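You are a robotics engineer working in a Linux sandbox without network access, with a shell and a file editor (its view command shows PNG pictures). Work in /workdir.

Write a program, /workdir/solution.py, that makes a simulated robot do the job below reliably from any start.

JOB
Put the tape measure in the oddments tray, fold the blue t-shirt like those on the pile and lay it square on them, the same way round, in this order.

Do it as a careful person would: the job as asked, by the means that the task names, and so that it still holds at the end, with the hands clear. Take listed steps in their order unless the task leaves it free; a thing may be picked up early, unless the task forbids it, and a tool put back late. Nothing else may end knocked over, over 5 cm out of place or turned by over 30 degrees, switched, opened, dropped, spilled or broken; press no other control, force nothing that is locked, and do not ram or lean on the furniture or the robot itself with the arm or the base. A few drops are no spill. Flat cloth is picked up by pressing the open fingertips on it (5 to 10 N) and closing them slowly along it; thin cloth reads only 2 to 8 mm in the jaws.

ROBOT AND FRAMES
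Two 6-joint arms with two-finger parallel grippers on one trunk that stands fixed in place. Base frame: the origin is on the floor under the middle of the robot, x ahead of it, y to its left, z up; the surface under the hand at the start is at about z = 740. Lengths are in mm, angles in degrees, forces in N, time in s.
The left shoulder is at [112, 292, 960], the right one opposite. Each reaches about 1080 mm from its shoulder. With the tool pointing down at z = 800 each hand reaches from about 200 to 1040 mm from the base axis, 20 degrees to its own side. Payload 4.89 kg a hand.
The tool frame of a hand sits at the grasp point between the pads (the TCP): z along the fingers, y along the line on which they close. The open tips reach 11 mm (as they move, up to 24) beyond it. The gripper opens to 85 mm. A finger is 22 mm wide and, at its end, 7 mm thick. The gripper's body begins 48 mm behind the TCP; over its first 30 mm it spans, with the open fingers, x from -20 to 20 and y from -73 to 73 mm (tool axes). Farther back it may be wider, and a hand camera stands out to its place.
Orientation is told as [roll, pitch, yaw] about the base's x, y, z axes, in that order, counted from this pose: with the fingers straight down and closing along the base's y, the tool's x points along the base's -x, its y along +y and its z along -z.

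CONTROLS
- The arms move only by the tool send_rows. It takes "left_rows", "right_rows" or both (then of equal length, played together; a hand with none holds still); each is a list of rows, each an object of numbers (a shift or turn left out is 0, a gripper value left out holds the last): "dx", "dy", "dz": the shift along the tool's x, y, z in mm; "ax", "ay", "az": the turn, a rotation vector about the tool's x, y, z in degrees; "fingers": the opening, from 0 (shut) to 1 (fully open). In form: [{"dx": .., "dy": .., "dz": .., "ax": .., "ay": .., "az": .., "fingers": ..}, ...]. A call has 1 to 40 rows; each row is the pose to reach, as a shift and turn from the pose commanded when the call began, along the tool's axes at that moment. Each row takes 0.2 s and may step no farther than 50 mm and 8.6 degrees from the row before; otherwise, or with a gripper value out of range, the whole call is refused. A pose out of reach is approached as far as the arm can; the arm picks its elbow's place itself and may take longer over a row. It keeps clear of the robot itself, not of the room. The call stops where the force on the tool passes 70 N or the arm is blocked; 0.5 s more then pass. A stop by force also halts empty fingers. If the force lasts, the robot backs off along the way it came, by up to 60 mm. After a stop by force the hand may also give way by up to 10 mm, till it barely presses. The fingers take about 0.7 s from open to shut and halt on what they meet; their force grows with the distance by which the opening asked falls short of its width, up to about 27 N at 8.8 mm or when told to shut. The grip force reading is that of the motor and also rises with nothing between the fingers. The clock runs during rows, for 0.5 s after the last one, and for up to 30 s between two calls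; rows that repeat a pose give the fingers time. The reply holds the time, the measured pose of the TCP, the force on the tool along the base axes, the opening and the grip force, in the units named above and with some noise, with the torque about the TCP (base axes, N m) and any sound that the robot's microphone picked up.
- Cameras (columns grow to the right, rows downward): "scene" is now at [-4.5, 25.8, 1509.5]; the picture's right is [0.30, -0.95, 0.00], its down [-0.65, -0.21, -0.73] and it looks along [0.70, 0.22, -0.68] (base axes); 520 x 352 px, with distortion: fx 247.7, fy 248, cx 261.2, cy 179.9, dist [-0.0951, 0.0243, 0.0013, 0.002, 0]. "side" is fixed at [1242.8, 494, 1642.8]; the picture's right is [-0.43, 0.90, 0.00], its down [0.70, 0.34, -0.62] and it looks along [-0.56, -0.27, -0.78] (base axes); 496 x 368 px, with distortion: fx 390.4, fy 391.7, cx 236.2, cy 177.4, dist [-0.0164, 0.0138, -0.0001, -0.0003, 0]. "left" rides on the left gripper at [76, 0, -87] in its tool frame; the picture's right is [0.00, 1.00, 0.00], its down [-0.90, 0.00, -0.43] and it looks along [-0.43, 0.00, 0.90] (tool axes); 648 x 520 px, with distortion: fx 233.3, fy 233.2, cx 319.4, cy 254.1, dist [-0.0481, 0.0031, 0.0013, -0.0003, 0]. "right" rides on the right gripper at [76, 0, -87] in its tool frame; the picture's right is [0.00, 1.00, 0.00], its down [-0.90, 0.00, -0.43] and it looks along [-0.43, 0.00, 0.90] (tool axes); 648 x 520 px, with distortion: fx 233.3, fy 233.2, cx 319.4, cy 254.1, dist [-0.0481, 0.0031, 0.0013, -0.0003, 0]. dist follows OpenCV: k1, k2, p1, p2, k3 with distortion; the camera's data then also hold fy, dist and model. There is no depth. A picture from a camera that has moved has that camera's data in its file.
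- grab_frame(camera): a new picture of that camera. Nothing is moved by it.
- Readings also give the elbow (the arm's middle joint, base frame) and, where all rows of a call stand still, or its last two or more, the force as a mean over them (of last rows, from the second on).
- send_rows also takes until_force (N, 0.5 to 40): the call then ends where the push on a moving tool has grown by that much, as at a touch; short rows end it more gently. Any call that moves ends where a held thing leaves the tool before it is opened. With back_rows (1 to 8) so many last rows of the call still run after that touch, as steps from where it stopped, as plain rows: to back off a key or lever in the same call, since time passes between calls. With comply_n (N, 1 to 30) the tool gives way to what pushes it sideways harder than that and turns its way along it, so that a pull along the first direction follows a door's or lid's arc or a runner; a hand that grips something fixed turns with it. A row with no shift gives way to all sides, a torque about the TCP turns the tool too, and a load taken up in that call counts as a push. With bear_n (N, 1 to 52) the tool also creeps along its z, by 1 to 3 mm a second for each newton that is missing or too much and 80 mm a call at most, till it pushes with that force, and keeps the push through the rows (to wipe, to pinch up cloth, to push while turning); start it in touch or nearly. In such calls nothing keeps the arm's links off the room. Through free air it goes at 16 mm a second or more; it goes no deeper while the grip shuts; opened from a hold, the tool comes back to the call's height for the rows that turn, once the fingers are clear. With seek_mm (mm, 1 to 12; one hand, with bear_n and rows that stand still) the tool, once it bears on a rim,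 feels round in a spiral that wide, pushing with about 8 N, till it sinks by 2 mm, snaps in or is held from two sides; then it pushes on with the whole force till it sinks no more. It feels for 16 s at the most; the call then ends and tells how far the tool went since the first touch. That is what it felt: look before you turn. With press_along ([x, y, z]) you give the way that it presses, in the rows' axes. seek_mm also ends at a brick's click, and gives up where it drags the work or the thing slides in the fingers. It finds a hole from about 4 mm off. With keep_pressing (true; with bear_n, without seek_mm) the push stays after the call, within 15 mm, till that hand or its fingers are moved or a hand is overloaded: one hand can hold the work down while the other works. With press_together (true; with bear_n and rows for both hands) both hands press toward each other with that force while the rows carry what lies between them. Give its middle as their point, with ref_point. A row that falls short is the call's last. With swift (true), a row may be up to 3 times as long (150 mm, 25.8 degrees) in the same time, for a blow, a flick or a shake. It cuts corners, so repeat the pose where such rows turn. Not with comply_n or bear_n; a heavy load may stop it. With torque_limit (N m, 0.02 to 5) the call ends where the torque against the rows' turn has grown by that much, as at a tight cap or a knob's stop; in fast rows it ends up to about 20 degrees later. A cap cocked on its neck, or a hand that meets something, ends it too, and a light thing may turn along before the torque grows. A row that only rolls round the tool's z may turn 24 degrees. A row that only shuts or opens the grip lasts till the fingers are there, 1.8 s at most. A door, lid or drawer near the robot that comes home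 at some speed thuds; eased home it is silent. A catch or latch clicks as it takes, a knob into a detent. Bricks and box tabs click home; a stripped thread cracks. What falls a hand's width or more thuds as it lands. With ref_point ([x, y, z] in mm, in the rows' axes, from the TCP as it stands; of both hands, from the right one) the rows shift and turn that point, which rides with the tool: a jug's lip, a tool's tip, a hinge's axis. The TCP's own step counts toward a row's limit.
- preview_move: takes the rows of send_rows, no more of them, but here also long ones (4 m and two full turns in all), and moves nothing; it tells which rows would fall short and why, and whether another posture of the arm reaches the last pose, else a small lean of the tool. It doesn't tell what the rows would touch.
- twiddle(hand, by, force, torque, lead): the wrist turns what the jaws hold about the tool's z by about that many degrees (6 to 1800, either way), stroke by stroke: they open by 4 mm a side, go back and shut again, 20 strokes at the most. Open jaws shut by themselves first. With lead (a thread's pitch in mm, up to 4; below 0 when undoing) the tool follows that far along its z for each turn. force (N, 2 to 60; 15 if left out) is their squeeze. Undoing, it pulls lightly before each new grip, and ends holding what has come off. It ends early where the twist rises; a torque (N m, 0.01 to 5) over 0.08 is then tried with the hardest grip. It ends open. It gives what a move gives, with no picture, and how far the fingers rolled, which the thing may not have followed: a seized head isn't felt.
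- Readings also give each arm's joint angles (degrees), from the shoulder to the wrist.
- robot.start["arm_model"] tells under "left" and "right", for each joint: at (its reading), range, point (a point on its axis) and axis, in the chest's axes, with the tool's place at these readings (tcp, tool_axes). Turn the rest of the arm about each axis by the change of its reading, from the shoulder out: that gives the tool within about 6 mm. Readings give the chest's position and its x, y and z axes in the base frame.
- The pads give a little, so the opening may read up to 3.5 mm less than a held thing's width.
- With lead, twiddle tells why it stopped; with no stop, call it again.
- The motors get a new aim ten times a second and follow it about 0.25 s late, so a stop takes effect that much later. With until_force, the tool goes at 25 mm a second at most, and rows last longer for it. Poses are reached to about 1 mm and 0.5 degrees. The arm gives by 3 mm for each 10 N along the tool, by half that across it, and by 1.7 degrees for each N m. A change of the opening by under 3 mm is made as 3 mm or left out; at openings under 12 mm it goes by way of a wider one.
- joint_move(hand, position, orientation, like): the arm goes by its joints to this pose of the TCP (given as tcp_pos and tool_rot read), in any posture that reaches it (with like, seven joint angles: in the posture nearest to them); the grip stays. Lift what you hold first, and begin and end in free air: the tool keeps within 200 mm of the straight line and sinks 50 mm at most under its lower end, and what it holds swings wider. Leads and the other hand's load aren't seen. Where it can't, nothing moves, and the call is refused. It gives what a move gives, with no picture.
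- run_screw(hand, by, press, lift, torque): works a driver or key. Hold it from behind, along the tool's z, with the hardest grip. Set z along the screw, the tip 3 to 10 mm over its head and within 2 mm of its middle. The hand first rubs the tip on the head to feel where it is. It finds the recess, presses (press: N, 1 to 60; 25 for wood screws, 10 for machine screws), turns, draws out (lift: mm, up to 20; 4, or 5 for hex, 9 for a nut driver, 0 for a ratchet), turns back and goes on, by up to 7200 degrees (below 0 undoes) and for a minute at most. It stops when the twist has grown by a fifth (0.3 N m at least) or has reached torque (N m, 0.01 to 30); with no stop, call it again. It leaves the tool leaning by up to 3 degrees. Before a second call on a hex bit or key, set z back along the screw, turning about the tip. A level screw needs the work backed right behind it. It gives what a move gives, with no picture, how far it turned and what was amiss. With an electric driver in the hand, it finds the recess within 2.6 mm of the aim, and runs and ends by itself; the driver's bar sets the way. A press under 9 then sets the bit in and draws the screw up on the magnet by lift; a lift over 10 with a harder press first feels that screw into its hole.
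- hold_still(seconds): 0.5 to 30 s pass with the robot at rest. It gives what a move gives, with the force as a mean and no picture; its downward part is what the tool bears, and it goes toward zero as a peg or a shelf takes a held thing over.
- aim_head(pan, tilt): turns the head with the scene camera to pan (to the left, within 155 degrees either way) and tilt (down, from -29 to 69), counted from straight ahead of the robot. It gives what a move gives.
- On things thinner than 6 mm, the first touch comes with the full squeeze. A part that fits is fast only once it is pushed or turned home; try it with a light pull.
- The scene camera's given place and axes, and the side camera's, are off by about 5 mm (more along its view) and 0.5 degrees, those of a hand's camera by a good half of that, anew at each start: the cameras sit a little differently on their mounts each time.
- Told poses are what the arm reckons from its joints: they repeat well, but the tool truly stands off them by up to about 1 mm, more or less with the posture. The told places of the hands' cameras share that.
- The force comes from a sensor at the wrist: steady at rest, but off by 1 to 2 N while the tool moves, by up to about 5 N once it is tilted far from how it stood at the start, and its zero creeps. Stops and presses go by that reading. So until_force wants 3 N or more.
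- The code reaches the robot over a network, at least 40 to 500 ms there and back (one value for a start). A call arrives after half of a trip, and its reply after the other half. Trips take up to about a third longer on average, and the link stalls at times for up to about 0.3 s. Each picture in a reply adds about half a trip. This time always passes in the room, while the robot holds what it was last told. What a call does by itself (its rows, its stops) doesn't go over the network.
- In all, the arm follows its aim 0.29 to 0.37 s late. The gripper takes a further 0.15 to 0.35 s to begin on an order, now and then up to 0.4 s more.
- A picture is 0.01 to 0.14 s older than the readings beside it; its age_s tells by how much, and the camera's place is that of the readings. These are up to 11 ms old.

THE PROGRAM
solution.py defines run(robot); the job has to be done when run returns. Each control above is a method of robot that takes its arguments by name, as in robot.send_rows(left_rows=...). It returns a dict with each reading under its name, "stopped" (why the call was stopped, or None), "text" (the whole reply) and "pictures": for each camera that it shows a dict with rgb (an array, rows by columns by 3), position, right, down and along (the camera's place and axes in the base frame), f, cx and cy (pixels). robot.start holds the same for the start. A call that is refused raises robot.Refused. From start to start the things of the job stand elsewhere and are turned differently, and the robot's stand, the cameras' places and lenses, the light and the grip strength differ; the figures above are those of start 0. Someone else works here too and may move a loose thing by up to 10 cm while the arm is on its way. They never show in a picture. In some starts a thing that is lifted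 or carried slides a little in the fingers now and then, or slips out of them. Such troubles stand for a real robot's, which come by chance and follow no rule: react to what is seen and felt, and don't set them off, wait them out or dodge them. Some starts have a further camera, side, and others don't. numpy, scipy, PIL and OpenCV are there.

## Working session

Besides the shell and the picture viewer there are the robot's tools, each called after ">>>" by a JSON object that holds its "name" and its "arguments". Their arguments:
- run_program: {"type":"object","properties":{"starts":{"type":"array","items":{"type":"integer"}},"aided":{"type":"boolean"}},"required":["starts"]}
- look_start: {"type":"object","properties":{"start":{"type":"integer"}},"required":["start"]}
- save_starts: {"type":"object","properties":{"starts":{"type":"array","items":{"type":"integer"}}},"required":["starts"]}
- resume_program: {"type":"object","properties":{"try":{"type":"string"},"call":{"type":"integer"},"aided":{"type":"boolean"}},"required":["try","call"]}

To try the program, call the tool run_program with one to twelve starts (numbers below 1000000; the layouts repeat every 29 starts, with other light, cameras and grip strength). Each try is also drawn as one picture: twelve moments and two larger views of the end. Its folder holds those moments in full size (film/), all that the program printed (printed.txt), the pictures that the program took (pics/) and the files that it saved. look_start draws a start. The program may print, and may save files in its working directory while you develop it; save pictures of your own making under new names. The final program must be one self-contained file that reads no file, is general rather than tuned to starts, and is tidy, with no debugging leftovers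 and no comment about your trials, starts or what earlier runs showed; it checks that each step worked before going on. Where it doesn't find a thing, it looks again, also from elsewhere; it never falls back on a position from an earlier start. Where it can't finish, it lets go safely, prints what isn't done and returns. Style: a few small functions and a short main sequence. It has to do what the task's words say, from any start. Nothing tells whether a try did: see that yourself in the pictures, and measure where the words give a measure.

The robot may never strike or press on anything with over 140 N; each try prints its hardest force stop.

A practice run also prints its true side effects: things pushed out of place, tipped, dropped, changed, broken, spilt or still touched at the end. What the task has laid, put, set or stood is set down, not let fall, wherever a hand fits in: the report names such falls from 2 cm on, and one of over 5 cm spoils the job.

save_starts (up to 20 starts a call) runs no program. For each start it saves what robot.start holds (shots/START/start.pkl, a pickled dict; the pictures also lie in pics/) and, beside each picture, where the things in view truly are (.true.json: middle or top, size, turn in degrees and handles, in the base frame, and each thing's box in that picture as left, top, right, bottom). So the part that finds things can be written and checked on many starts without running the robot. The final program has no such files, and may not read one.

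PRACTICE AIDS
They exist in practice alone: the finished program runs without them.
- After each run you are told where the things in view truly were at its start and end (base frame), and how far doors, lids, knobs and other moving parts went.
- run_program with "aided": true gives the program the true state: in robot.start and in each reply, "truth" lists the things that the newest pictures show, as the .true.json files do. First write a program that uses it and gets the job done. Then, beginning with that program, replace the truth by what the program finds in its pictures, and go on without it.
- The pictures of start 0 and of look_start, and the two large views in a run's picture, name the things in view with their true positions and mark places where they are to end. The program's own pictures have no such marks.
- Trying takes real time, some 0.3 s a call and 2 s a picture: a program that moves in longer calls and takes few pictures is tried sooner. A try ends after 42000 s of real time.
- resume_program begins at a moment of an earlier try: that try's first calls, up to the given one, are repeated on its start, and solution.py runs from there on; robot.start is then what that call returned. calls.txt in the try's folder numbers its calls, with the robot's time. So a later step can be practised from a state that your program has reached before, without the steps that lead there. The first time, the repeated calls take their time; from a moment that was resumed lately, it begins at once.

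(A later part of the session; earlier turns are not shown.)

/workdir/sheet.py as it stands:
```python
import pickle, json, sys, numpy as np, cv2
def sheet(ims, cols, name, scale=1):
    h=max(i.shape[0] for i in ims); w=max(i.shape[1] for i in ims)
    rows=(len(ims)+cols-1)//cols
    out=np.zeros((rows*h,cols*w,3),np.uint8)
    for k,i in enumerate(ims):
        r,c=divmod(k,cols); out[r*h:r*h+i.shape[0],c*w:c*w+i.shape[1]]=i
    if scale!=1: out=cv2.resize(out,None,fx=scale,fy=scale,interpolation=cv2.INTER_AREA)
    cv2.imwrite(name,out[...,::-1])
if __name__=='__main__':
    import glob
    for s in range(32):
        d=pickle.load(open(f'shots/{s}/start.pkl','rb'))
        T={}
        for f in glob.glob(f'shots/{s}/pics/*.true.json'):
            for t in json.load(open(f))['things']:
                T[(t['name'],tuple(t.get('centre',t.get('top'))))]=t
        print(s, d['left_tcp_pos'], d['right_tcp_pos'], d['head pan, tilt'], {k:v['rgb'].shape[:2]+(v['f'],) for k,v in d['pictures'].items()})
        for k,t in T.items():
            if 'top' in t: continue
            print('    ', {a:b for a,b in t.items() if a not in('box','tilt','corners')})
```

>>> {"name": "run_program", "arguments": {"starts": [2032,2063,2101,2143,2174,2189,2215,2234,2267,2307,2340,2358], "aided": true}}

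```text
start 2032: the program ran to its end; ended at 194 s after 90 calls; force stops 0; side effects: none; picture: runs/022_start2032/film.png
truly, at the start (base frame, mm): tape measure middle [834.0, -80.0, 790.0], turned -137.0 degrees; oddments tray top [700.0, 740.0, 744.0], turned -90.0 degrees; blue works t-shirt middle [928.0, 385.0, 759.0], its own corners (two of the hem, then the upper outer ends) [[796.0, 645.0, 742.0], [841.0, 176.0, 742.0], [1041.0, 391.0, 775.0], [1045.0, 381.0, 769.0]], the middle of its top edge [704.0, 294.0, 757.0], 34% lying open; folded works t-shirt middle [874.0, -82.0, 769.0], turned -86.0 degrees; folded works t-shirt middle [879.0, -86.0, 749.0], turned -89.0 degrees
truly, at the end (base frame, mm): tape measure middle [700.0, 744.0, 755.0], turned -59.0 degrees; oddments tray top [700.0, 740.0, 744.0], turned -90.0 degrees; blue works t-shirt middle [859.0, -84.0, 790.0], its own corners (two of the hem, then the upper outer ends) [[1025.0, 0.0, 781.0], [1002.0, -95.0, 780.0], [921.0, -75.0, 780.0], [887.0, -102.0, 796.0]], the middle of its top edge [1032.0, -72.0, 782.0], 28% lying open; folded works t-shirt middle [855.0, -81.0, 769.0], turned -88.0 degrees; folded works t-shirt middle [878.0, -87.0, 749.0], turned -89.0 degrees
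Done: the tape measure is in the tray and the t-shirt lies folded on the pile.

start 2063: the program ran to its end; ended at 198 s after 91 calls; force stops 0; side effects: none; picture: runs/022_start2063/film.png
truly, at the start (base frame, mm): tape measure middle [850.0, -104.0, 790.0], turned -140.0 degrees; oddments tray top [700.0, 740.0, 744.0], turned -90.0 degrees; blue works t-shirt middle [863.0, 350.0, 759.0], its own corners (two of the hem, then the upper outer ends) [[746.0, 617.0, 742.0], [764.0, 147.0, 742.0], [976.0, 350.0, 775.0], [979.0, 339.0, 769.0]], the middle of its top edge [634.0, 272.0, 757.0], 34% lying open; oddments tray middle [700.0, 740.0, 752.0], turned -90.0 degrees
truly, at the end (base frame, mm): tape measure middle [701.0, 740.0, 755.0], turned -53.0 degrees; oddments tray top [700.0, 740.0, 744.0], turned -90.0 degrees; blue works t-shirt middle [887.0, -104.0, 790.0], its own corners (two of the hem, then the upper outer ends) [[1052.0, -23.0, 781.0], [1057.0, -167.0, 781.0], [951.0, -80.0, 780.0], [922.0, -126.0, 790.0]], the middle of its top edge [1054.0, -102.0, 785.0], 28% lying open; folded works t-shirt middle [889.0, -109.0, 769.0], turned -89.0 degrees; folded works t-shirt middle [896.0, -117.0, 749.0], turned -92.0 degrees
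Done: the tape measure is in the tray and the t-shirt lies folded on the pile.

start 2101: the program ran to its end; ended at 173 s after 77 calls; force stops 0; side effects: none; picture: runs/022_start2101/film.png
truly, at the start (base frame, mm): tape measure middle [818.0, -146.0, 790.0], turned -143.0 degrees; oddments tray top [750.0, 690.0, 744.0], turned -90.0 degrees; blue works t-shirt middle [910.0, 331.0, 759.0], its own corners (two of the hem, then the upper outer ends) [[827.0, 610.0, 742.0], [787.0, 141.0, 742.0], [1022.0, 316.0, 775.0], [1024.0, 305.0, 769.0]], the middle of its top edge [673.0, 281.0, 757.0], 34% lying open
truly, at the end (base frame, mm): tape measure middle [751.0, 695.0, 755.0], turned -62.0 degrees; oddments tray top [750.0, 690.0, 744.0], turned -90.0 degrees; blue works t-shirt middle [843.0, -159.0, 789.0], its own corners (two of the hem, then the upper outer ends) [[1017.0, -81.0, 781.0], [1000.0, -205.0, 781.0], [898.0, -132.0, 780.0], [880.0, -180.0, 796.0]], the middle of its top edge [1014.0, -169.0, 783.0], 29% lying open; folded works t-shirt middle [858.0, -152.0, 769.0], turned -92.0 degrees; folded works t-shirt middle [863.0, -163.0, 749.0], turned -95.0 degrees
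Done: the tape measure is in the tray and the t-shirt lies folded on the pile.

start 2143: the program ran to its end; ended at 186 s after 79 calls; force stops 0; side effects: none; picture: runs/022_start2143/film.png
truly, at the start (base frame, mm): tape measure middle [787.0, -113.0, 790.0], turned -148.0 degrees; oddments tray top [700.0, 690.0, 744.0], turned -90.0 degrees; blue works t-shirt middle [924.0, 285.0, 759.0], its own corners (two of the hem, then the upper outer ends) [[834.0, 563.0, 742.0], [806.0, 92.0, 742.0], [1037.0, 274.0, 775.0], [1039.0, 263.0, 769.0]], the middle of its top edge [689.0, 230.0, 757.0], 34% lying open; oddments tray middle [700.0, 690.0, 752.0], turned -90.0 degrees; folded works t-shirt middle [826.0, -123.0, 769.0], turned -97.0 degrees; folded works t-shirt middle [830.0, -136.0, 749.0], turned -99.0 degrees
truly, at the end (base frame, mm): tape measure middle [698.0, 693.0, 755.0], turned -67.0 degrees; oddments tray top [700.0, 690.0, 744.0], turned -90.0 degrees; blue works t-shirt middle [814.0, -126.0, 791.0], its own corners (two of the hem, then the upper outer ends) [[986.0, -55.0, 781.0], [963.0, -179.0, 781.0], [894.0, -93.0, 781.0], [853.0, -145.0, 787.0]], the middle of its top edge [986.0, -139.0, 781.0], 29% lying open; folded works t-shirt middle [826.0, -123.0, 769.0], turned -97.0 degrees; folded works t-shirt middle [830.0, -136.0, 749.0], turned -99.0 degrees
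Done: the tape measure is in the tray and the t-shirt lies folded on the pile.

start 2174: the program ran to its end; ended at 192 s after 89 calls; force stops 0; side effects: none; picture: runs/022_start2174/film.png
truly, at the start (base frame, mm): tape measure middle [855.0, -144.0, 790.0], turned -140.0 degrees; oddments tray top [700.0, 690.0, 744.0], turned -90.0 degrees; blue works t-shirt middle [861.0, 310.0, 759.0], its own corners (two of the hem, then the upper outer ends) [[778.0, 589.0, 742.0], [739.0, 119.0, 742.0], [974.0, 296.0, 775.0], [976.0, 285.0, 769.0]], the middle of its top edge [625.0, 259.0, 757.0], 34% lying open; oddments tray middle [700.0, 690.0, 752.0], turned -90.0 degrees
truly, at the end (base frame, mm): tape measure middle [699.0, 695.0, 755.0], turned -60.0 degrees; oddments tray top [700.0, 690.0, 744.0], turned -90.0 degrees; blue works t-shirt middle [886.0, -146.0, 790.0], its own corners (two of the hem, then the upper outer ends) [[1056.0, -79.0, 781.0], [1047.0, -188.0, 781.0], [940.0, -114.0, 780.0], [923.0, -167.0, 798.0]], the middle of its top edge [1056.0, -147.0, 784.0], 28% lying open; folded works t-shirt middle [895.0, -148.0, 769.0], turned -89.0 degrees; folded works t-shirt middle [901.0, -155.0, 749.0], turned -91.0 degrees
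Done: the tape measure is in the tray and the t-shirt lies folded on the pile.

start 2189: the program ran to its end; ended at 183 s after 77 calls; force stops 0; side effects: none; picture: runs/022_start2189/film.png
truly, at the start (base frame, mm): tape measure middle [832.0, -36.0, 790.0], turned -148.0 degrees; oddments tray top [700.0, 740.0, 744.0], turned -90.0 degrees; blue works t-shirt middle [925.0, 337.0, 759.0], its own corners (two of the hem, then the upper outer ends) [[852.0, 619.0, 742.0], [795.0, 151.0, 742.0], [1036.0, 318.0, 775.0], [1038.0, 307.0, 769.0]], the middle of its top edge [686.0, 296.0, 757.0], 34% lying open; folded works t-shirt middle [870.0, -45.0, 769.0], turned -97.0 degrees; folded works t-shirt middle [874.0, -58.0, 749.0], turned -99.0 degrees
truly, at the end (base frame, mm): tape measure middle [702.0, 743.0, 755.0], turned -72.0 degrees; oddments tray top [700.0, 740.0, 744.0], turned -90.0 degrees; blue works t-shirt middle [863.0, -41.0, 792.0], its own corners (two of the hem, then the upper outer ends) [[1027.0, 45.0, 781.0], [1014.0, -51.0, 780.0], [944.0, -57.0, 780.0], [879.0, -75.0, 807.0]], the middle of its top edge [1033.0, -61.0, 786.0], 27% lying open; folded works t-shirt middle [870.0, -45.0, 769.0], turned -96.0 degrees; folded works t-shirt middle [874.0, -58.0, 749.0], turned -99.0 degrees
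Done: the tape measure is in the tray and the t-shirt lies folded on the pile.

start 2215: the program ran to its end; ended at 190 s after 89 calls; force stops 0; side effects: none; picture: runs/022_start2215/film.png
truly, at the start (base frame, mm): tape measure middle [829.0, -144.0, 790.0], turned -134.0 degrees; oddments tray top [700.0, 690.0, 744.0], turned -90.0 degrees; blue works t-shirt middle [888.0, 302.0, 759.0], its own corners (two of the hem, then the upper outer ends) [[864.0, 593.0, 742.0], [730.0, 141.0, 742.0], [995.0, 265.0, 775.0], [995.0, 254.0, 769.0]], the middle of its top edge [646.0, 302.0, 757.0], 34% lying open
truly, at the end (base frame, mm): tape measure middle [699.0, 694.0, 755.0], turned -45.0 degrees; oddments tray top [700.0, 690.0, 744.0], turned -90.0 degrees; blue works t-shirt middle [859.0, -152.0, 791.0], its own corners (two of the hem, then the upper outer ends) [[1010.0, -75.0, 782.0], [1030.0, -181.0, 781.0], [917.0, -110.0, 780.0], [907.0, -138.0, 802.0]], the middle of its top edge [1029.0, -127.0, 782.0], 28% lying open; folded works t-shirt middle [869.0, -144.0, 769.0], turned -82.0 degrees; folded works t-shirt middle [873.0, -144.0, 749.0], turned -85.0 degrees
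Done: the tape measure is in the tray and the t-shirt lies folded on the pile.

start 2234: the program ran to its end; ended at 169 s after 75 calls; force stops 0; side effects: none; picture: runs/022_start2234/film.png
truly, at the start (base frame, mm): tape measure middle [812.0, -167.0, 790.0], turned -136.0 degrees; oddments tray top [700.0, 640.0, 744.0], turned -90.0 degrees; blue works t-shirt middle [902.0, 288.0, 759.0], its own corners (two of the hem, then the upper outer ends) [[778.0, 552.0, 742.0], [809.0, 82.0, 742.0], [1015.0, 291.0, 775.0], [1019.0, 280.0, 769.0]], the middle of its top edge [675.0, 203.0, 757.0], 34% lying open; oddments tray middle [700.0, 640.0, 752.0], turned -90.0 degrees; folded works t-shirt middle [852.0, -169.0, 769.0], turned -85.0 degrees; folded works t-shirt middle [857.0, -172.0, 749.0], turned -88.0 degrees
truly, at the end (base frame, mm): tape measure middle [700.0, 642.0, 755.0], turned -55.0 degrees; oddments tray top [700.0, 640.0, 744.0], turned -90.0 degrees; blue works t-shirt middle [842.0, -173.0, 789.0], its own corners (two of the hem, then the upper outer ends) [[983.0, -50.0, 781.0], [1008.0, -191.0, 781.0], [907.0, -139.0, 780.0], [866.0, -196.0, 790.0]], the middle of its top edge [1004.0, -151.0, 786.0], 29% lying open; folded works t-shirt middle [852.0, -169.0, 769.0], turned -85.0 degrees; folded works t-shirt middle [857.0, -172.0, 749.0], turned -88.0 degrees
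Done: the tape measure is in the tray and the t-shirt lies folded on the pile.

start 2267: the program ran to its end; ended at 175 s after 77 calls; force stops 0; side effects: none; picture: runs/022_start2267/film.png
truly, at the start (base frame, mm): tape measure middle [778.0, -149.0, 790.0], turned -141.0 degrees; oddments tray top [700.0, 690.0, 744.0], turned -90.0 degrees; blue works t-shirt middle [860.0, 311.0, 759.0], its own corners (two of the hem, then the upper outer ends) [[744.0, 579.0, 742.0], [761.0, 108.0, 742.0], [973.0, 310.0, 775.0], [976.0, 299.0, 769.0]], the middle of its top edge [631.0, 234.0, 757.0], 34% lying open; oddments tray middle [700.0, 690.0, 752.0], turned -90.0 degrees; folded works t-shirt middle [818.0, -153.0, 769.0], turned -90.0 degrees; folded works t-shirt middle [824.0, -162.0, 749.0], turned -92.0 degrees
truly, at the end (base frame, mm): tape measure middle [700.0, 691.0, 755.0], turned -58.0 degrees; oddments tray top [700.0, 690.0, 744.0], turned -90.0 degrees; blue works t-shirt middle [805.0, -158.0, 790.0], its own corners (two of the hem, then the upper outer ends) [[963.0, -85.0, 781.0], [959.0, -193.0, 781.0], [874.0, -123.0, 780.0], [828.0, -188.0, 786.0]], the middle of its top edge [981.0, -153.0, 781.0], 29% lying open; folded works t-shirt middle [815.0, -153.0, 769.0], turned -90.0 degrees; folded works t-shirt middle [824.0, -162.0, 749.0], turned -92.0 degrees
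Done: the tape measure is in the tray and the t-shirt lies folded on the pile.

start 2307: the program ran to its end; ended at 192 s after 79 calls; force stops 0; side effects: none; picture: runs/022_start2307/film.png
truly, at the start (base frame, mm): tape measure middle [850.0, -192.0, 790.0], turned -135.0 degrees; oddments tray top [750.0, 640.0, 744.0], turned -90.0 degrees; blue works t-shirt middle [912.0, 243.0, 759.0], its own corners (two of the hem, then the upper outer ends) [[821.0, 519.0, 742.0], [795.0, 49.0, 742.0], [1025.0, 231.0, 775.0], [1027.0, 220.0, 769.0]], the middle of its top edge [677.0, 186.0, 757.0], 35% lying open; oddments tray middle [750.0, 640.0, 752.0], turned -90.0 degrees
truly, at the end (base frame, mm): tape measure middle [752.0, 642.0, 755.0], turned -54.0 degrees; oddments tray top [750.0, 640.0, 744.0], turned -90.0 degrees; blue works t-shirt middle [875.0, -204.0, 790.0], its own corners (two of the hem, then the upper outer ends) [[1007.0, -103.0, 781.0], [1022.0, -206.0, 781.0], [954.0, -167.0, 780.0], [901.0, -212.0, 794.0]], the middle of its top edge [1048.0, -163.0, 781.0], 29% lying open; folded works t-shirt middle [890.0, -192.0, 769.0], turned -84.0 degrees; folded works t-shirt middle [895.0, -194.0, 749.0], turned -86.0 degrees
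Done: the tape measure is in the tray and the t-shirt lies folded on the pile.

start 2340: the program ran to its end; ended at 195 s after 88 calls; force stops 0; side effects: none; picture: runs/022_start2340/film.png
truly, at the start (base frame, mm): tape measure middle [882.0, -158.0, 790.0], turned -129.0 degrees; oddments tray top [750.0, 640.0, 744.0], turned -90.0 degrees; blue works t-shirt middle [896.0, 221.0, 759.0], its own corners (two of the hem, then the upper outer ends) [[808.0, 499.0, 742.0], [776.0, 29.0, 742.0], [1008.0, 209.0, 775.0], [1010.0, 198.0, 769.0]], the middle of its top edge [660.0, 167.0, 757.0], 34% lying open; oddments tray middle [750.0, 640.0, 752.0], turned -90.0 degrees
truly, at the end (base frame, mm): tape measure middle [748.0, 649.0, 755.0], turned -46.0 degrees; oddments tray top [750.0, 640.0, 744.0], turned -90.0 degrees; blue works t-shirt middle [905.0, -157.0, 790.0], its own corners (two of the hem, then the upper outer ends) [[1029.0, -16.0, 781.0], [1045.0, -139.0, 780.0], [961.0, -123.0, 780.0], [945.0, -173.0, 790.0]], the middle of its top edge [1077.0, -120.0, 781.0], 29% lying open; folded works t-shirt middle [922.0, -154.0, 769.0], turned -77.0 degrees; folded works t-shirt middle [927.0, -156.0, 749.0], turned -80.0 degrees
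Done: the tape measure is in the tray and the t-shirt lies folded on the pile.

start 2358: the program ran to its end; ended at 168 s after 75 calls; force stops 0; side effects: none; picture: runs/022_start2358/film.png
truly, at the start (base frame, mm): tape measure middle [898.0, -166.0, 790.0], turned -147.0 degrees; oddments tray top [750.0, 640.0, 744.0], turned -90.0 degrees; blue works t-shirt middle [946.0, 217.0, 759.0], its own corners (two of the hem, then the upper outer ends) [[847.0, 491.0, 742.0], [835.0, 20.0, 742.0], [1059.0, 210.0, 775.0], [1062.0, 198.0, 769.0]], the middle of its top edge [713.0, 154.0, 757.0], 34% lying open; folded works t-shirt middle [937.0, -175.0, 769.0], turned -96.0 degrees; folded works t-shirt middle [941.0, -189.0, 749.0], turned -98.0 degrees
truly, at the end (base frame, mm): tape measure middle [752.0, 644.0, 755.0], turned -67.0 degrees; oddments tray top [750.0, 640.0, 744.0], turned -90.0 degrees; blue works t-shirt middle [909.0, -172.0, 790.0], its own corners (two of the hem, then the upper outer ends) [[1070.0, -119.0, 781.0], [1044.0, -206.0, 781.0], [968.0, -161.0, 780.0], [946.0, -201.0, 788.0]], the middle of its top edge [1084.0, -184.0, 781.0], 29% lying open; folded works t-shirt middle [937.0, -175.0, 769.0], turned -96.0 degrees; folded works t-shirt middle [941.0, -189.0, 749.0], turned -98.0 degrees
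Done: the tape measure is in the tray and the t-shirt lies folded on the pile.
```

```bash
cd /workdir; ls; ls runs | tail -30; wc -l prog.py; cat final.py
```

```text
arms.py
body.py
core.py
crop.py
dbg.py
exp.py
exp2.py
eye.py
fake.py
final.py
grips.py
hook.py
lay.py
lib.py
m
measure.py
mk.py
old
pat.py
phases.py
pics
pics.py
piles.pkl
prog.py
runs
sheet.py
short.py
shots
solution.py
start0
tab.py
tmp1.py
tmp2.py
tmp3.py
tmp4.py
tmp5.py
tmp6.py
tmp7.py
tmp8.py
v
zoom.py
019_start509
019_start539
019_start571
019_start601
019_start631
020_start1160
020_start1197
020_start1227
020_start1257
020_start1287
020_start1319
020_start1352
020_start1382
020_start1415
020_start1445
020_start1475
020_start1506
021_start1319
022_start2032
022_start2063
022_start2101
022_start2143
022_start2174
022_start2189
022_start2215
022_start2234
022_start2267
022_start2307
022_start2340
022_start2358
700 prog.py
"""packet against the pile, from the program's own pictures: python3 final.py run starts..."""
import sys,glob,json,numpy as np,cv2
from PIL import Image
import prog
from prog import project,heading,Box
from sheet import sheet
run=sys.argv[1]; ims=[]; MM=1.1; rows=[]
def load(f):
    p={k:np.array(v) if isinstance(v,list) else v for k,v in json.load(open(f[:-3]+'json')).items()}; p['rgb']=np.array(Image.open(f).convert('RGB')); return p
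U,L=np.meshgrid(np.arange(230,-230,-MM),np.arange(200,-200,-MM),indexing='ij')
def view(p,b,z):
    P=b.middle*[1,1,0]+U[...,None]*heading(b.turn)+L[...,None]*heading(b.turn+90)+[0,0,z]
    return cv2.remap(p['rgb'],*project(p,P),cv2.INTER_CUBIC)
def mask(im):
    m=prog.ndi.binary_fill_holes(prog.blueness(cv2.GaussianBlur(im.astype(np.float32),(0,0),1))>.1); lab,_=prog.ndi.label(m); return lab==lab[len(m)//2,m.shape[1]//2]
for s in sys.argv[2:]:
    fs=sorted(glob.glob(f'runs/{run}_start{s}/pics/*_right.png')); p=load(fs[-1])
    p0=next(q for q in map(load,fs[1:]) if prog.find_pile(q)); b=prog.find_pile(p0)
    raw=view(p,b,792); im=(255*(raw/255.)**.9*min(1.7,215/np.percentile(raw,97))).clip(0,255).astype(np.uint8)
    m0=mask(view(p0,b,772)); m=mask(raw)
    side=lambda m,u:(L[m&(abs(U-u)<8)].max(),L[m&(abs(U-u)<8)].min())
    end=lambda m,l:(U[m&(abs(L-l)<6)].max(),U[m&(abs(L-l)<6)].min())
    r=[side(m,u)[i]-side(m0,u)[i] for i in (0,1) for u in (-140,0,115)]+[end(m,l)[0]-end(m0,l)[0] for l in (115,0,-115)]+[np.ptp(L[m])-np.ptp(L[m0])]
    rows.append(r); print('%4s left(near,mid,far) %4d %4d %4d | right %4d %4d %4d | far end(l,neck,r) %4d %4d %4d | width %+d'%(s,*r))
    cs,_=cv2.findContours(m0.astype(np.uint8),cv2.RETR_EXTERNAL,cv2.CHAIN_APPROX_NONE); cv2.drawContours(im,[max(cs,key=cv2.contourArea)],-1,(255,255,0),1)
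    px=lambda u,l:(int((200-l)/MM),int((230-u)/MM))
    for du in (25,-25):
        for su in (1,-1):
            for sl in (1,-1):
                cv2.line(im,px(su*(183+du),sl*(140+du)),px(su*(183+du),sl*(110+du)),(255,60,60),1); cv2.line(im,px(su*(183+du),sl*(140+du)),px(su*(153+du),sl*(140+du)),(255,60,60),1)
            cv2.line(im,px(su*(183+du),10),px(su*(183+du),-10),(255,60,60),1); cv2.line(im,px(10,su*(140+du)),px(-10,su*(140+du)),(255,60,60),1)
    cv2.putText(im,s,(5,20),0,.7,(255,0,0),2); ims.append(im)
print('mean',np.mean(rows,0).round()); print('std',np.std(rows,0).round())
sheet(ims,4,'v/t.png',1.15)
```

```bash
cd /workdir; cat prog.py | head -420
```

```text
"""Puts the tape measure in the tray, then folds the blue t-shirt and lays it on the pile.

The t-shirt is lifted by its hem and spread face up, lifted by its waist and laid down doubled,
then lifted along a line beside the collar and let down on the pile so that both sides go under.
Lengths are in mm and angles in degrees, in the base frame.
"""
from collections import namedtuple

import cv2
import numpy as np
from scipy import ndimage as ndi
from scipy.spatial.transform import Rotation, Slerp

HANDS = ('left', 'right')
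SIDE = {'left': 1, 'right': -1}
ARM_BASE = {'left': np.array([60., 420., 960.]), 'right': np.array([60., -420., 960.])}
DOWN = np.diag([-1., 1., -1.])
UP = np.array([0., 0., 1.])
TIP = 24.                   # from the TCP to the shut fingertips
TABLE = 740.
PILE_TOP = 779.
PILE_LENGTH, PILE_WIDTH = 372., 286.
PRINT_TO_WAIST = 149.       # from the lettering down to the cross fold
PRINT_TO_SHOULDER = 169.
SHOULDER_TO_HEM = 630.      # along the side of the doubled t-shirt, both leaves together

Scene = namedtuple('Scene', 'edge pile tray tape corners')
Grip = namedtuple('Grip', 'tip rot opening thickness', defaults=[1.4])


class Trouble(Exception):
    """A step has not worked."""


# ---------------------------------------------------------------- geometry

def unit(v):
    return v / np.linalg.norm(v, axis=-1, keepdims=True)


def heading(degrees):
    return np.array([np.cos(np.radians(degrees)), np.sin(np.radians(degrees)), 0.])


def angle_of(v):
    return np.degrees(np.arctan2(v[1], v[0]))


def point(x, y, height=0.):
    return np.array([x, y, TABLE + height])


class Box(namedtuple('Box', 'middle turn')):
    """The place and heading of something rectangular."""

    def at(self, ahead, left, up=0.):
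        return self.middle + ahead * heading(self.turn) + left * heading(self.turn + 90) + up * UP

    def offset(self, spots):
        """How far ahead and to the left of the middle the spots are."""
        return (spots[..., :2] - self.middle[:2]) @ np.c_[heading(self.turn), heading(self.turn + 90)][:2]


def on_pile(pile, spots, margin=0.):
    return (abs(pile.offset(spots)) < np.array([PILE_LENGTH, PILE_WIDTH]) / 2 + margin).all()


def pile_side(pile, x):
    """y of the pile's left side at x."""
    near, far = (pile.at(end * PILE_LENGTH / 2, PILE_WIDTH / 2) for end in (-1, 1))
    return np.interp(x, [near[0], far[0]], [near[1], far[1]])


def tipped(toward, degrees):
    """Rotation that leans downward fingers toward a heading."""
    return Rotation.from_rotvec(np.multiply.outer(np.radians(degrees), heading(toward - 90))).as_matrix()


def tool(yaw=0., lean=0., toward=None):
    upright = Rotation.from_euler('z', yaw, degrees=True).as_matrix() @ DOWN
    return tipped(yaw if toward is None else toward, lean) @ upright


def lean_of(rot):
    return np.degrees(np.arccos(min(1., -rot[2, 2])))


def touching(rot):
    """How far the middle of the fingertips is over a surface that their edge touches."""
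    return 11 * np.hypot(*rot[:2, 2]) * UP


def headroom(rots):
    """How far the hand's camera and knuckles stay over the fingertips."""
    return (rots[..., 2, :] @ np.array([[76, 0, -111], [0, 48, -86], [0, -48, -86]]).T).min(-1) - 22


def bearing(hand, tip):
    return angle_of(tip - ARM_BASE[hand])


def spare_reach(hand, tip, along):
    """By how much the arm is short of straight with its fingers pointing `along` (one direction a row)."""
    wrist = tip - (TIP + 242) * along - ARM_BASE[hand]
    swing = np.arctan2(wrist[:, 1], wrist[:, 0]) + SIDE[hand] * np.arcsin(134 / np.hypot(*wrist.T[:2]).clip(134))
    out = np.stack([np.cos(swing), np.sin(swing), 0 * swing], 1)
    knuckle = wrist - 100 * unit(np.cross(along, np.cross(UP, out)))
    return 816 - np.hypot((knuckle * out).sum(1), knuckle[:, 2])


def in_reach(hand, tip, rot, toward=None, spare=10.):
    """The attitude `rot`, leaned outward just enough for the arm to get there."""
    toward = bearing(hand, tip) if toward is None else toward
    rots = tipped(toward, np.arange(0, 90, .5)) @ rot
    return rots[np.argmax(np.minimum(spare_reach(hand, tip, rots[:, :, 2]), spare))]


def farthest(y, span, height):
    """The largest x that both hands reach, `span` apart about y."""
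    aside = abs(y) + abs(ARM_BASE['left'][1] - span / 2)
    return ARM_BASE['left'][0] + np.sqrt(1076 ** 2 - aside ** 2 - (TABLE + height - ARM_BASE['left'][2]) ** 2)


def abreast(way, y, span, yaw=0.):
    """Both hands `span` apart about y, through way points (x, height, lean)."""
    return {hand: [(point(x, y + SIDE[hand] * span / 2, height), tool(SIDE[hand] * yaw, lean, 0))
                   for x, height, lean in way] for hand in HANDS}


# ---------------------------------------------------------------- the robot

class Rig:
    """The robot and its latest readings. A pose is a pair: fingertip point, rotation matrix."""

    def __init__(self, robot):
        self.robot, self.last = robot, robot.start

    def rot(self, hand):
        return Rotation.from_euler('xyz', self.last[hand + '_tool_rot'], degrees=True).as_matrix() @ DOWN

    def tip(self, hand):
        return np.array(self.last[hand + '_tcp_pos']) + TIP * self.rot(hand)[:, 2]

    def shifted(self, hand, shift):
        return self.tip(hand) + shift, self.rot(hand)

    def gap(self, hand):
        return self.last[hand + '_finger_gap']

    def squeeze(self, hand):
        return self.last[hand + '_grasp_force']

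    def look(self, camera):
        return self.robot.grab_frame(camera=camera)['pictures'][camera]

    def jaws(self, openings, **options):
        """Takes the fingers of each hand through its list of openings."""
        rows = {hand + '_rows': [{'fingers': float(each)} for each in steps] for hand, steps in openings.items()}
        self.last = self.robot.send_rows(**rows, **options)

    def path(self, ways, speed):
        """Poses 0.2 s apart; the hands pass their n-th way points together."""
        tips = {h: np.array([self.tip(h)] + [tip for tip, _ in way]) for h, way in ways.items()}
        rots = {h: Rotation.from_matrix([self.rot(h)] + [rot for _, rot in way]) for h, way in ways.items()}
        knots = np.arange(len(next(iter(tips.values()))))
        fine = np.linspace(0, knots[-1], 12 * knots[-1] + 1)
        cost = 1e-6
        for h in ways:
            tips[h] = np.stack([np.interp(fine, knots, axis) for axis in tips[h].T], 1)
            rots[h] = Rotation.from_matrix([in_reach(h, tip, rot, spare=min(10., 40 * t - 10)) for t, tip, rot
                                            in zip(fine, tips[h], Slerp(knots, rots[h])(fine).as_matrix())])
            turns = np.degrees((rots[h][:-1].inv() * rots[h][1:]).magnitude())
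            steps = np.linalg.norm(np.diff(tips[h], axis=0), axis=1)
            cost = np.maximum(cost, np.maximum(steps / speed, turns / 8.))
        clock = np.r_[0, np.cumsum(cost)]
        pace = np.ones(int(np.ceil(clock[-1])))
        if len(pace) > 1:
            pace = np.r_[1 / 3, 2 / 3, pace[2:], 2 / 3, 1 / 3]
        times = np.minimum(np.cumsum(pace) / pace.sum() * clock[-1], clock[-1])
        return {h: list(zip(np.stack([np.interp(times, clock, axis) for axis in tips[h].T], 1),
                            Slerp(clock, rots[h])(times).as_matrix())) for h in ways}

    def move(self, ways, speed=45., fingers=None, rest=0, **options):
        """Leads each hand of `ways` through its poses. Tells whether it got there without a stop."""
        paths = {h: path + path[-1:] * rest for h, path in self.path(ways, speed).items()}
        origin = {h: (self.tip(h), self.rot(h)) for h in paths}
        for first in range(0, len(next(iter(paths.values()))), 40):
            rows = {}
            for h, path in paths.items():
                opening = fingers[h] if isinstance(fingers, dict) else fingers
                rows[h + '_rows'] = [row(origin[h], pose, opening) for pose in path[first:first + 40]]
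                origin[h] = path[first:first + 40][-1]
            self.last = self.robot.send_rows(**rows, **options)
            if self.last['stopped'] or any(np.linalg.norm(self.tip(h) - origin[h][0]) > 40 for h in paths):
                return False
        return True

    def go(self, ways, **options):
        if not self.move(ways, **options):
            raise Trouble(self.last['stopped'] or 'an arm fell short of its goal')


def row(origin, pose, fingers):
    (tip0, rot0), (tip, rot) = origin, pose
    shift = rot0.T @ (tip - TIP * rot[:, 2] - tip0 + TIP * rot0[:, 2])
    turn = Rotation.from_matrix(rot0.T @ rot).as_rotvec(degrees=True)
    values = dict(zip(('dx', 'dy', 'dz', 'ax', 'ay', 'az'), map(float, [*shift, *turn])))
    return values if fingers is None else dict(values, fingers=float(fingers))


# ---------------------------------------------------------------- pictures

CELL = 2.
XS, YS = np.meshgrid(np.arange(480, 1300, CELL), np.arange(-480, 960, CELL), indexing='ij')


def project(picture, points):
    offset = points - picture['position']
    depth = offset @ picture['along']
    x, y = (offset @ picture[axis] / np.maximum(depth, 1e-3) for axis in ('right', 'down'))
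    k1, k2, p1, p2, k3 = picture['dist']
    r = x * x + y * y
    radial = 1 + r * (k1 + r * (k2 + r * k3))
    u = picture['f'] * (x * radial + 2 * p1 * x * y + p2 * (r + 2 * x * x)) + picture['cx']
    v = picture['fy'] * (y * radial + p1 * (r + 2 * y * y) + 2 * p2 * x * y) + picture['cy']
    return [np.where((depth < 1) | (r > 5), -1e4, c).astype(np.float32) for c in (u, v)]


def chart(picture, z):
    """The picture laid onto the level plane z; black where that is out of view."""
    u, v = project(picture, np.stack([XS, YS, np.full_like(XS, z)], -1))
    return cv2.remap(cv2.GaussianBlur(picture['rgb'].astype(np.float32), (0, 0), .6), u, v, cv2.INTER_LINEAR)


def disc(mm):
    return cv2.getStructuringElement(cv2.MORPH_ELLIPSE, (int(mm / CELL) | 1,) * 2)


def opened(mask, mm):
    return cv2.morphologyEx(mask.astype(np.uint8), cv2.MORPH_OPEN, disc(mm)) > 0


def closed(mask, mm):
    return cv2.morphologyEx(mask.astype(np.uint8), cv2.MORPH_CLOSE, disc(mm)) > 0


def grown(mask, mm):
    return cv2.dilate(mask.astype(np.uint8), disc(2 * mm)) > 0


def spots(mask):
    return np.stack([XS[mask], YS[mask]], 1)


def blobs(mask, least):
    """The connected parts of more than `least` square mm, largest first."""
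    labels, count = ndi.label(mask)
    areas = ndi.sum(mask, labels, range(1, count + 1)) * CELL ** 2
    return [labels == i + 1 for i in np.argsort(-areas) if areas[i] > least]


def outline(mask):
    """Middle, sides and turn (within 45 degrees of x) of the least rectangle round a mask."""
    middle, sides, turn = cv2.minAreaRect(spots(mask).astype(np.float32))
    return np.array(middle), sorted(sides), (turn + 45) % 90 - 45


def blueness(image):
    return (image[..., 2] - image[..., 0]) / (image[..., 2] + image[..., 0] + 8)


def cloth(image):
    return opened(ndi.binary_fill_holes((blueness(image) > .1) & (image[..., 2] > 1.08 * image[..., 1])), 8)


def balanced(image):
    """The chart with its colours scaled so that the table is always the same tan."""
    colours = cv2.blur(image, (7, 7))[(abs(XS - 850) < 200) & (abs(YS - 350) < 450) & image.any(2)]
    warmth = colours[:, 0] - colours[:, 2]
    low, high = np.percentile(warmth, [70, 92])
    return image / np.median(colours[(warmth >= low) & (warmth <= high)], 0) * [200, 170, 125]


def find_edge(picture):
    """x of the table's near edge."""
    red = balanced(chart(picture, TABLE))[:, abs(YS[0] - 300) < 200, 0]
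    first = np.median(opened(red > 120, 14).argmax(0))
    return XS[0, 0] + CELL * first + 1 if first > 0 else None


def find_tape(picture, pile):
    """The foot of the tape measure, on the pile or on the table."""
    for z in (PILE_TOP, TABLE):
        image = chart(picture, z + 11)
        yellow = (blueness(image) < -.42) & (image[..., 1] > .55 * image[..., 0]) & (image[..., 0] > 50)
        for part in blobs(opened(ndi.binary_fill_holes(yellow), 30), 1300):
            foot = np.r_[spots(part).mean(0), z]
            if part.sum() * CELL ** 2 < 6000 and (z == TABLE or on_pile(pile, foot)):
                return foot
    return None


def find_tray(picture):
    """A grey square of the tray's size, or in glaring light a dark one, with the table round it."""
    image = balanced(chart(picture, TABLE + 12))
    red, green, tone = image[..., 0], image[..., 1], blueness(image)
    dull = (tone < .08) & (green < 1.06 * red) & ~grown(cloth(image), 10)
    for mask in (dull & (tone > -.14) & (red < 180), dull & (red < 135)):
        for part in blobs(opened(closed(opened(mask, 4), 14), 12), 3000):
            middle, (short, long), turn = outline(part)
            around = tone[grown(part, 25) & ~grown(part, 10)]
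            if 85 < short and long < 135 and middle[0] < 1050 and np.median(around) < -.17:
                return Box(np.r_[middle, TABLE], turn)
    return None


def find_pile(picture):
    """The middle of the pile's top, and the heading of its collars."""
    for part in sorted(blobs(cloth(chart(picture, 760.)) & (XS > 560), 4e4), key=lambda part: YS[part].mean()):
        middle, sides, turn = outline(part)
        if np.allclose(sides, [PILE_WIDTH, PILE_LENGTH], atol=35):
            return Box(np.r_[middle, PILE_TOP] + 7 * heading(turn), turn)
    return None


def find_hem_corners(picture):
    """For each hand a hem corner of the loose t-shirt, headed along the side seam."""
    parts = blobs(cloth(chart(picture, TABLE + 2)) & (XS > 560), 4e4)
    if not parts:
        return None
    shirt = spots(max(parts, key=lambda part: YS[part].mean()))
    hull = cv2.convexHull(shirt.astype(np.float32))[:, 0]
    apart = hull[:, None] - hull[None]
    across = np.linalg.norm(apart, axis=2) + apart[..., 1]
    ends = hull[list(np.unravel_index(across.argmax(), across.shape))]
    corners = {}
    for hand, end in zip(HANDS, ends):
        inward = shirt[np.linalg.norm(shirt - end, axis=1) < 55].mean(0) - end
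        corners[hand] = Box(np.r_[end - 5 * unit(inward), TABLE], angle_of(inward) + 45 * SIDE[hand])
    return corners if np.linalg.norm(ends[0] - ends[1]) < 530 else None


def find_corner(picture, hand, guess):
    """A hem corner seen from close by, if it is about where it is thought to be."""
    outward = -heading(guess.turn - 45 * SIDE[hand])
    near = spots(cloth(chart(picture, TABLE + 2)) & (np.hypot(XS - guess.middle[0], YS - guess.middle[1]) < 35))
    if not len(near):
        return None
    out = near @ outward[:2]
    corner = point(*near[out > out.max() - 2].mean(0)) + 3 * outward
    return Box(corner, guess.turn) if np.linalg.norm(corner - guess.middle) < 20 else None


def find_print(picture, guess):
    """The white lettering on the cloth, if it is near `guess`."""
    image = chart(picture, guess[2])
    blue = closed(cloth(image), 40) & (np.hypot(XS - guess[0], YS - guess[1]) < 200)
    if not blue.any():
        return None
    red, _, bright = np.median(image[blue], 0)
    white = ~grown(~blue, 6) & (image[..., 0] > red + .45 * bright) & (image[..., 2] > 1.15 * bright)
    for part in blobs(closed(white, 20), 800):
        middle, sides, turn = outline(part)
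        if 100 < sides[1] < 160 and np.linalg.norm(middle - guess[:2]) < 120:
            return Box(np.r_[middle, guess[2]], turn)
    return None


def find_ends(picture, edge, y):
    """x of the near and of the far end of the cloth on the table, along the line at y."""
    for part in blobs(cloth(chart(picture, TABLE + 8)) & (XS > edge - 30) & (abs(YS - y) < 12), 5000):
        return XS[part].min(), XS[part].max()
    return None


def look_for(rig, what, stands, find):
    """What `find` makes of the hands' pictures from `stands`, or else from places round about."""
    for shift in ([0, 0, 0], [60, 50, 20], [-50, -50, 60], [20, 90, 110]):
        if any(np.linalg.norm(rig.tip(hand) - tip - shift) > 10 for hand, (tip, _) in stands.items()):
            rig.go({hand: [(tip + shift, rot)] for hand, (tip, rot) in stands.items()}, fingers=1)
        seen = find(*map(rig.look, stands))
        if all(each is not None for each in seen):
            return seen
    raise Trouble(what + ' cannot be made out')


def read_scene(left, right):
    pile = find_pile(right)
    tape = find_tape(left, pile) if pile else None
    if pile and (tape is None or tape[1] < 150):
        tape = find_tape(right, pile)
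    return Scene(find_edge(left), pile, find_tray(left), tape, find_hem_corners(left))


def survey(rig):
    stands = {'left': (point(680, 420, 390), tool(0, 18)), 'right': (point(680, -120, 390), tool(0, 18))}
    return look_for(rig, 'one of the things on the table', stands, read_scene)


# ---------------------------------------------------------------- the tape measure

def tape_grip(hand, tape):
    return in_reach(hand, tape + 60 * UP, tool(bearing(hand, tape)))


def holds_tape(rig, hand):
    return 45 < rig.gap(hand) < 62


def take_tape(rig, hand, scene):
    """Grips the tape measure. Gives the fingertips' place relative to its foot, or None."""
    rot = tape_grip(hand, scene.tape)
    rig.go({hand: [(scene.tape + 130 * UP, rot)]}, fingers=1)
    tape = find_tape(rig.look(hand), scene.pile)
    if tape is None or np.linalg.norm(tape - scene.tape) > 25:
        return None
    hold = 2 * UP + touching(rot)
    if not rig.move({hand: [(tape + 70 * UP, rot), (np.r_[tape[:2], PILE_TOP + 30], rot)]}):
        return None
    if not rig.move({hand: [(tape + hold, rot)]}, speed=8, until_force=5):
```

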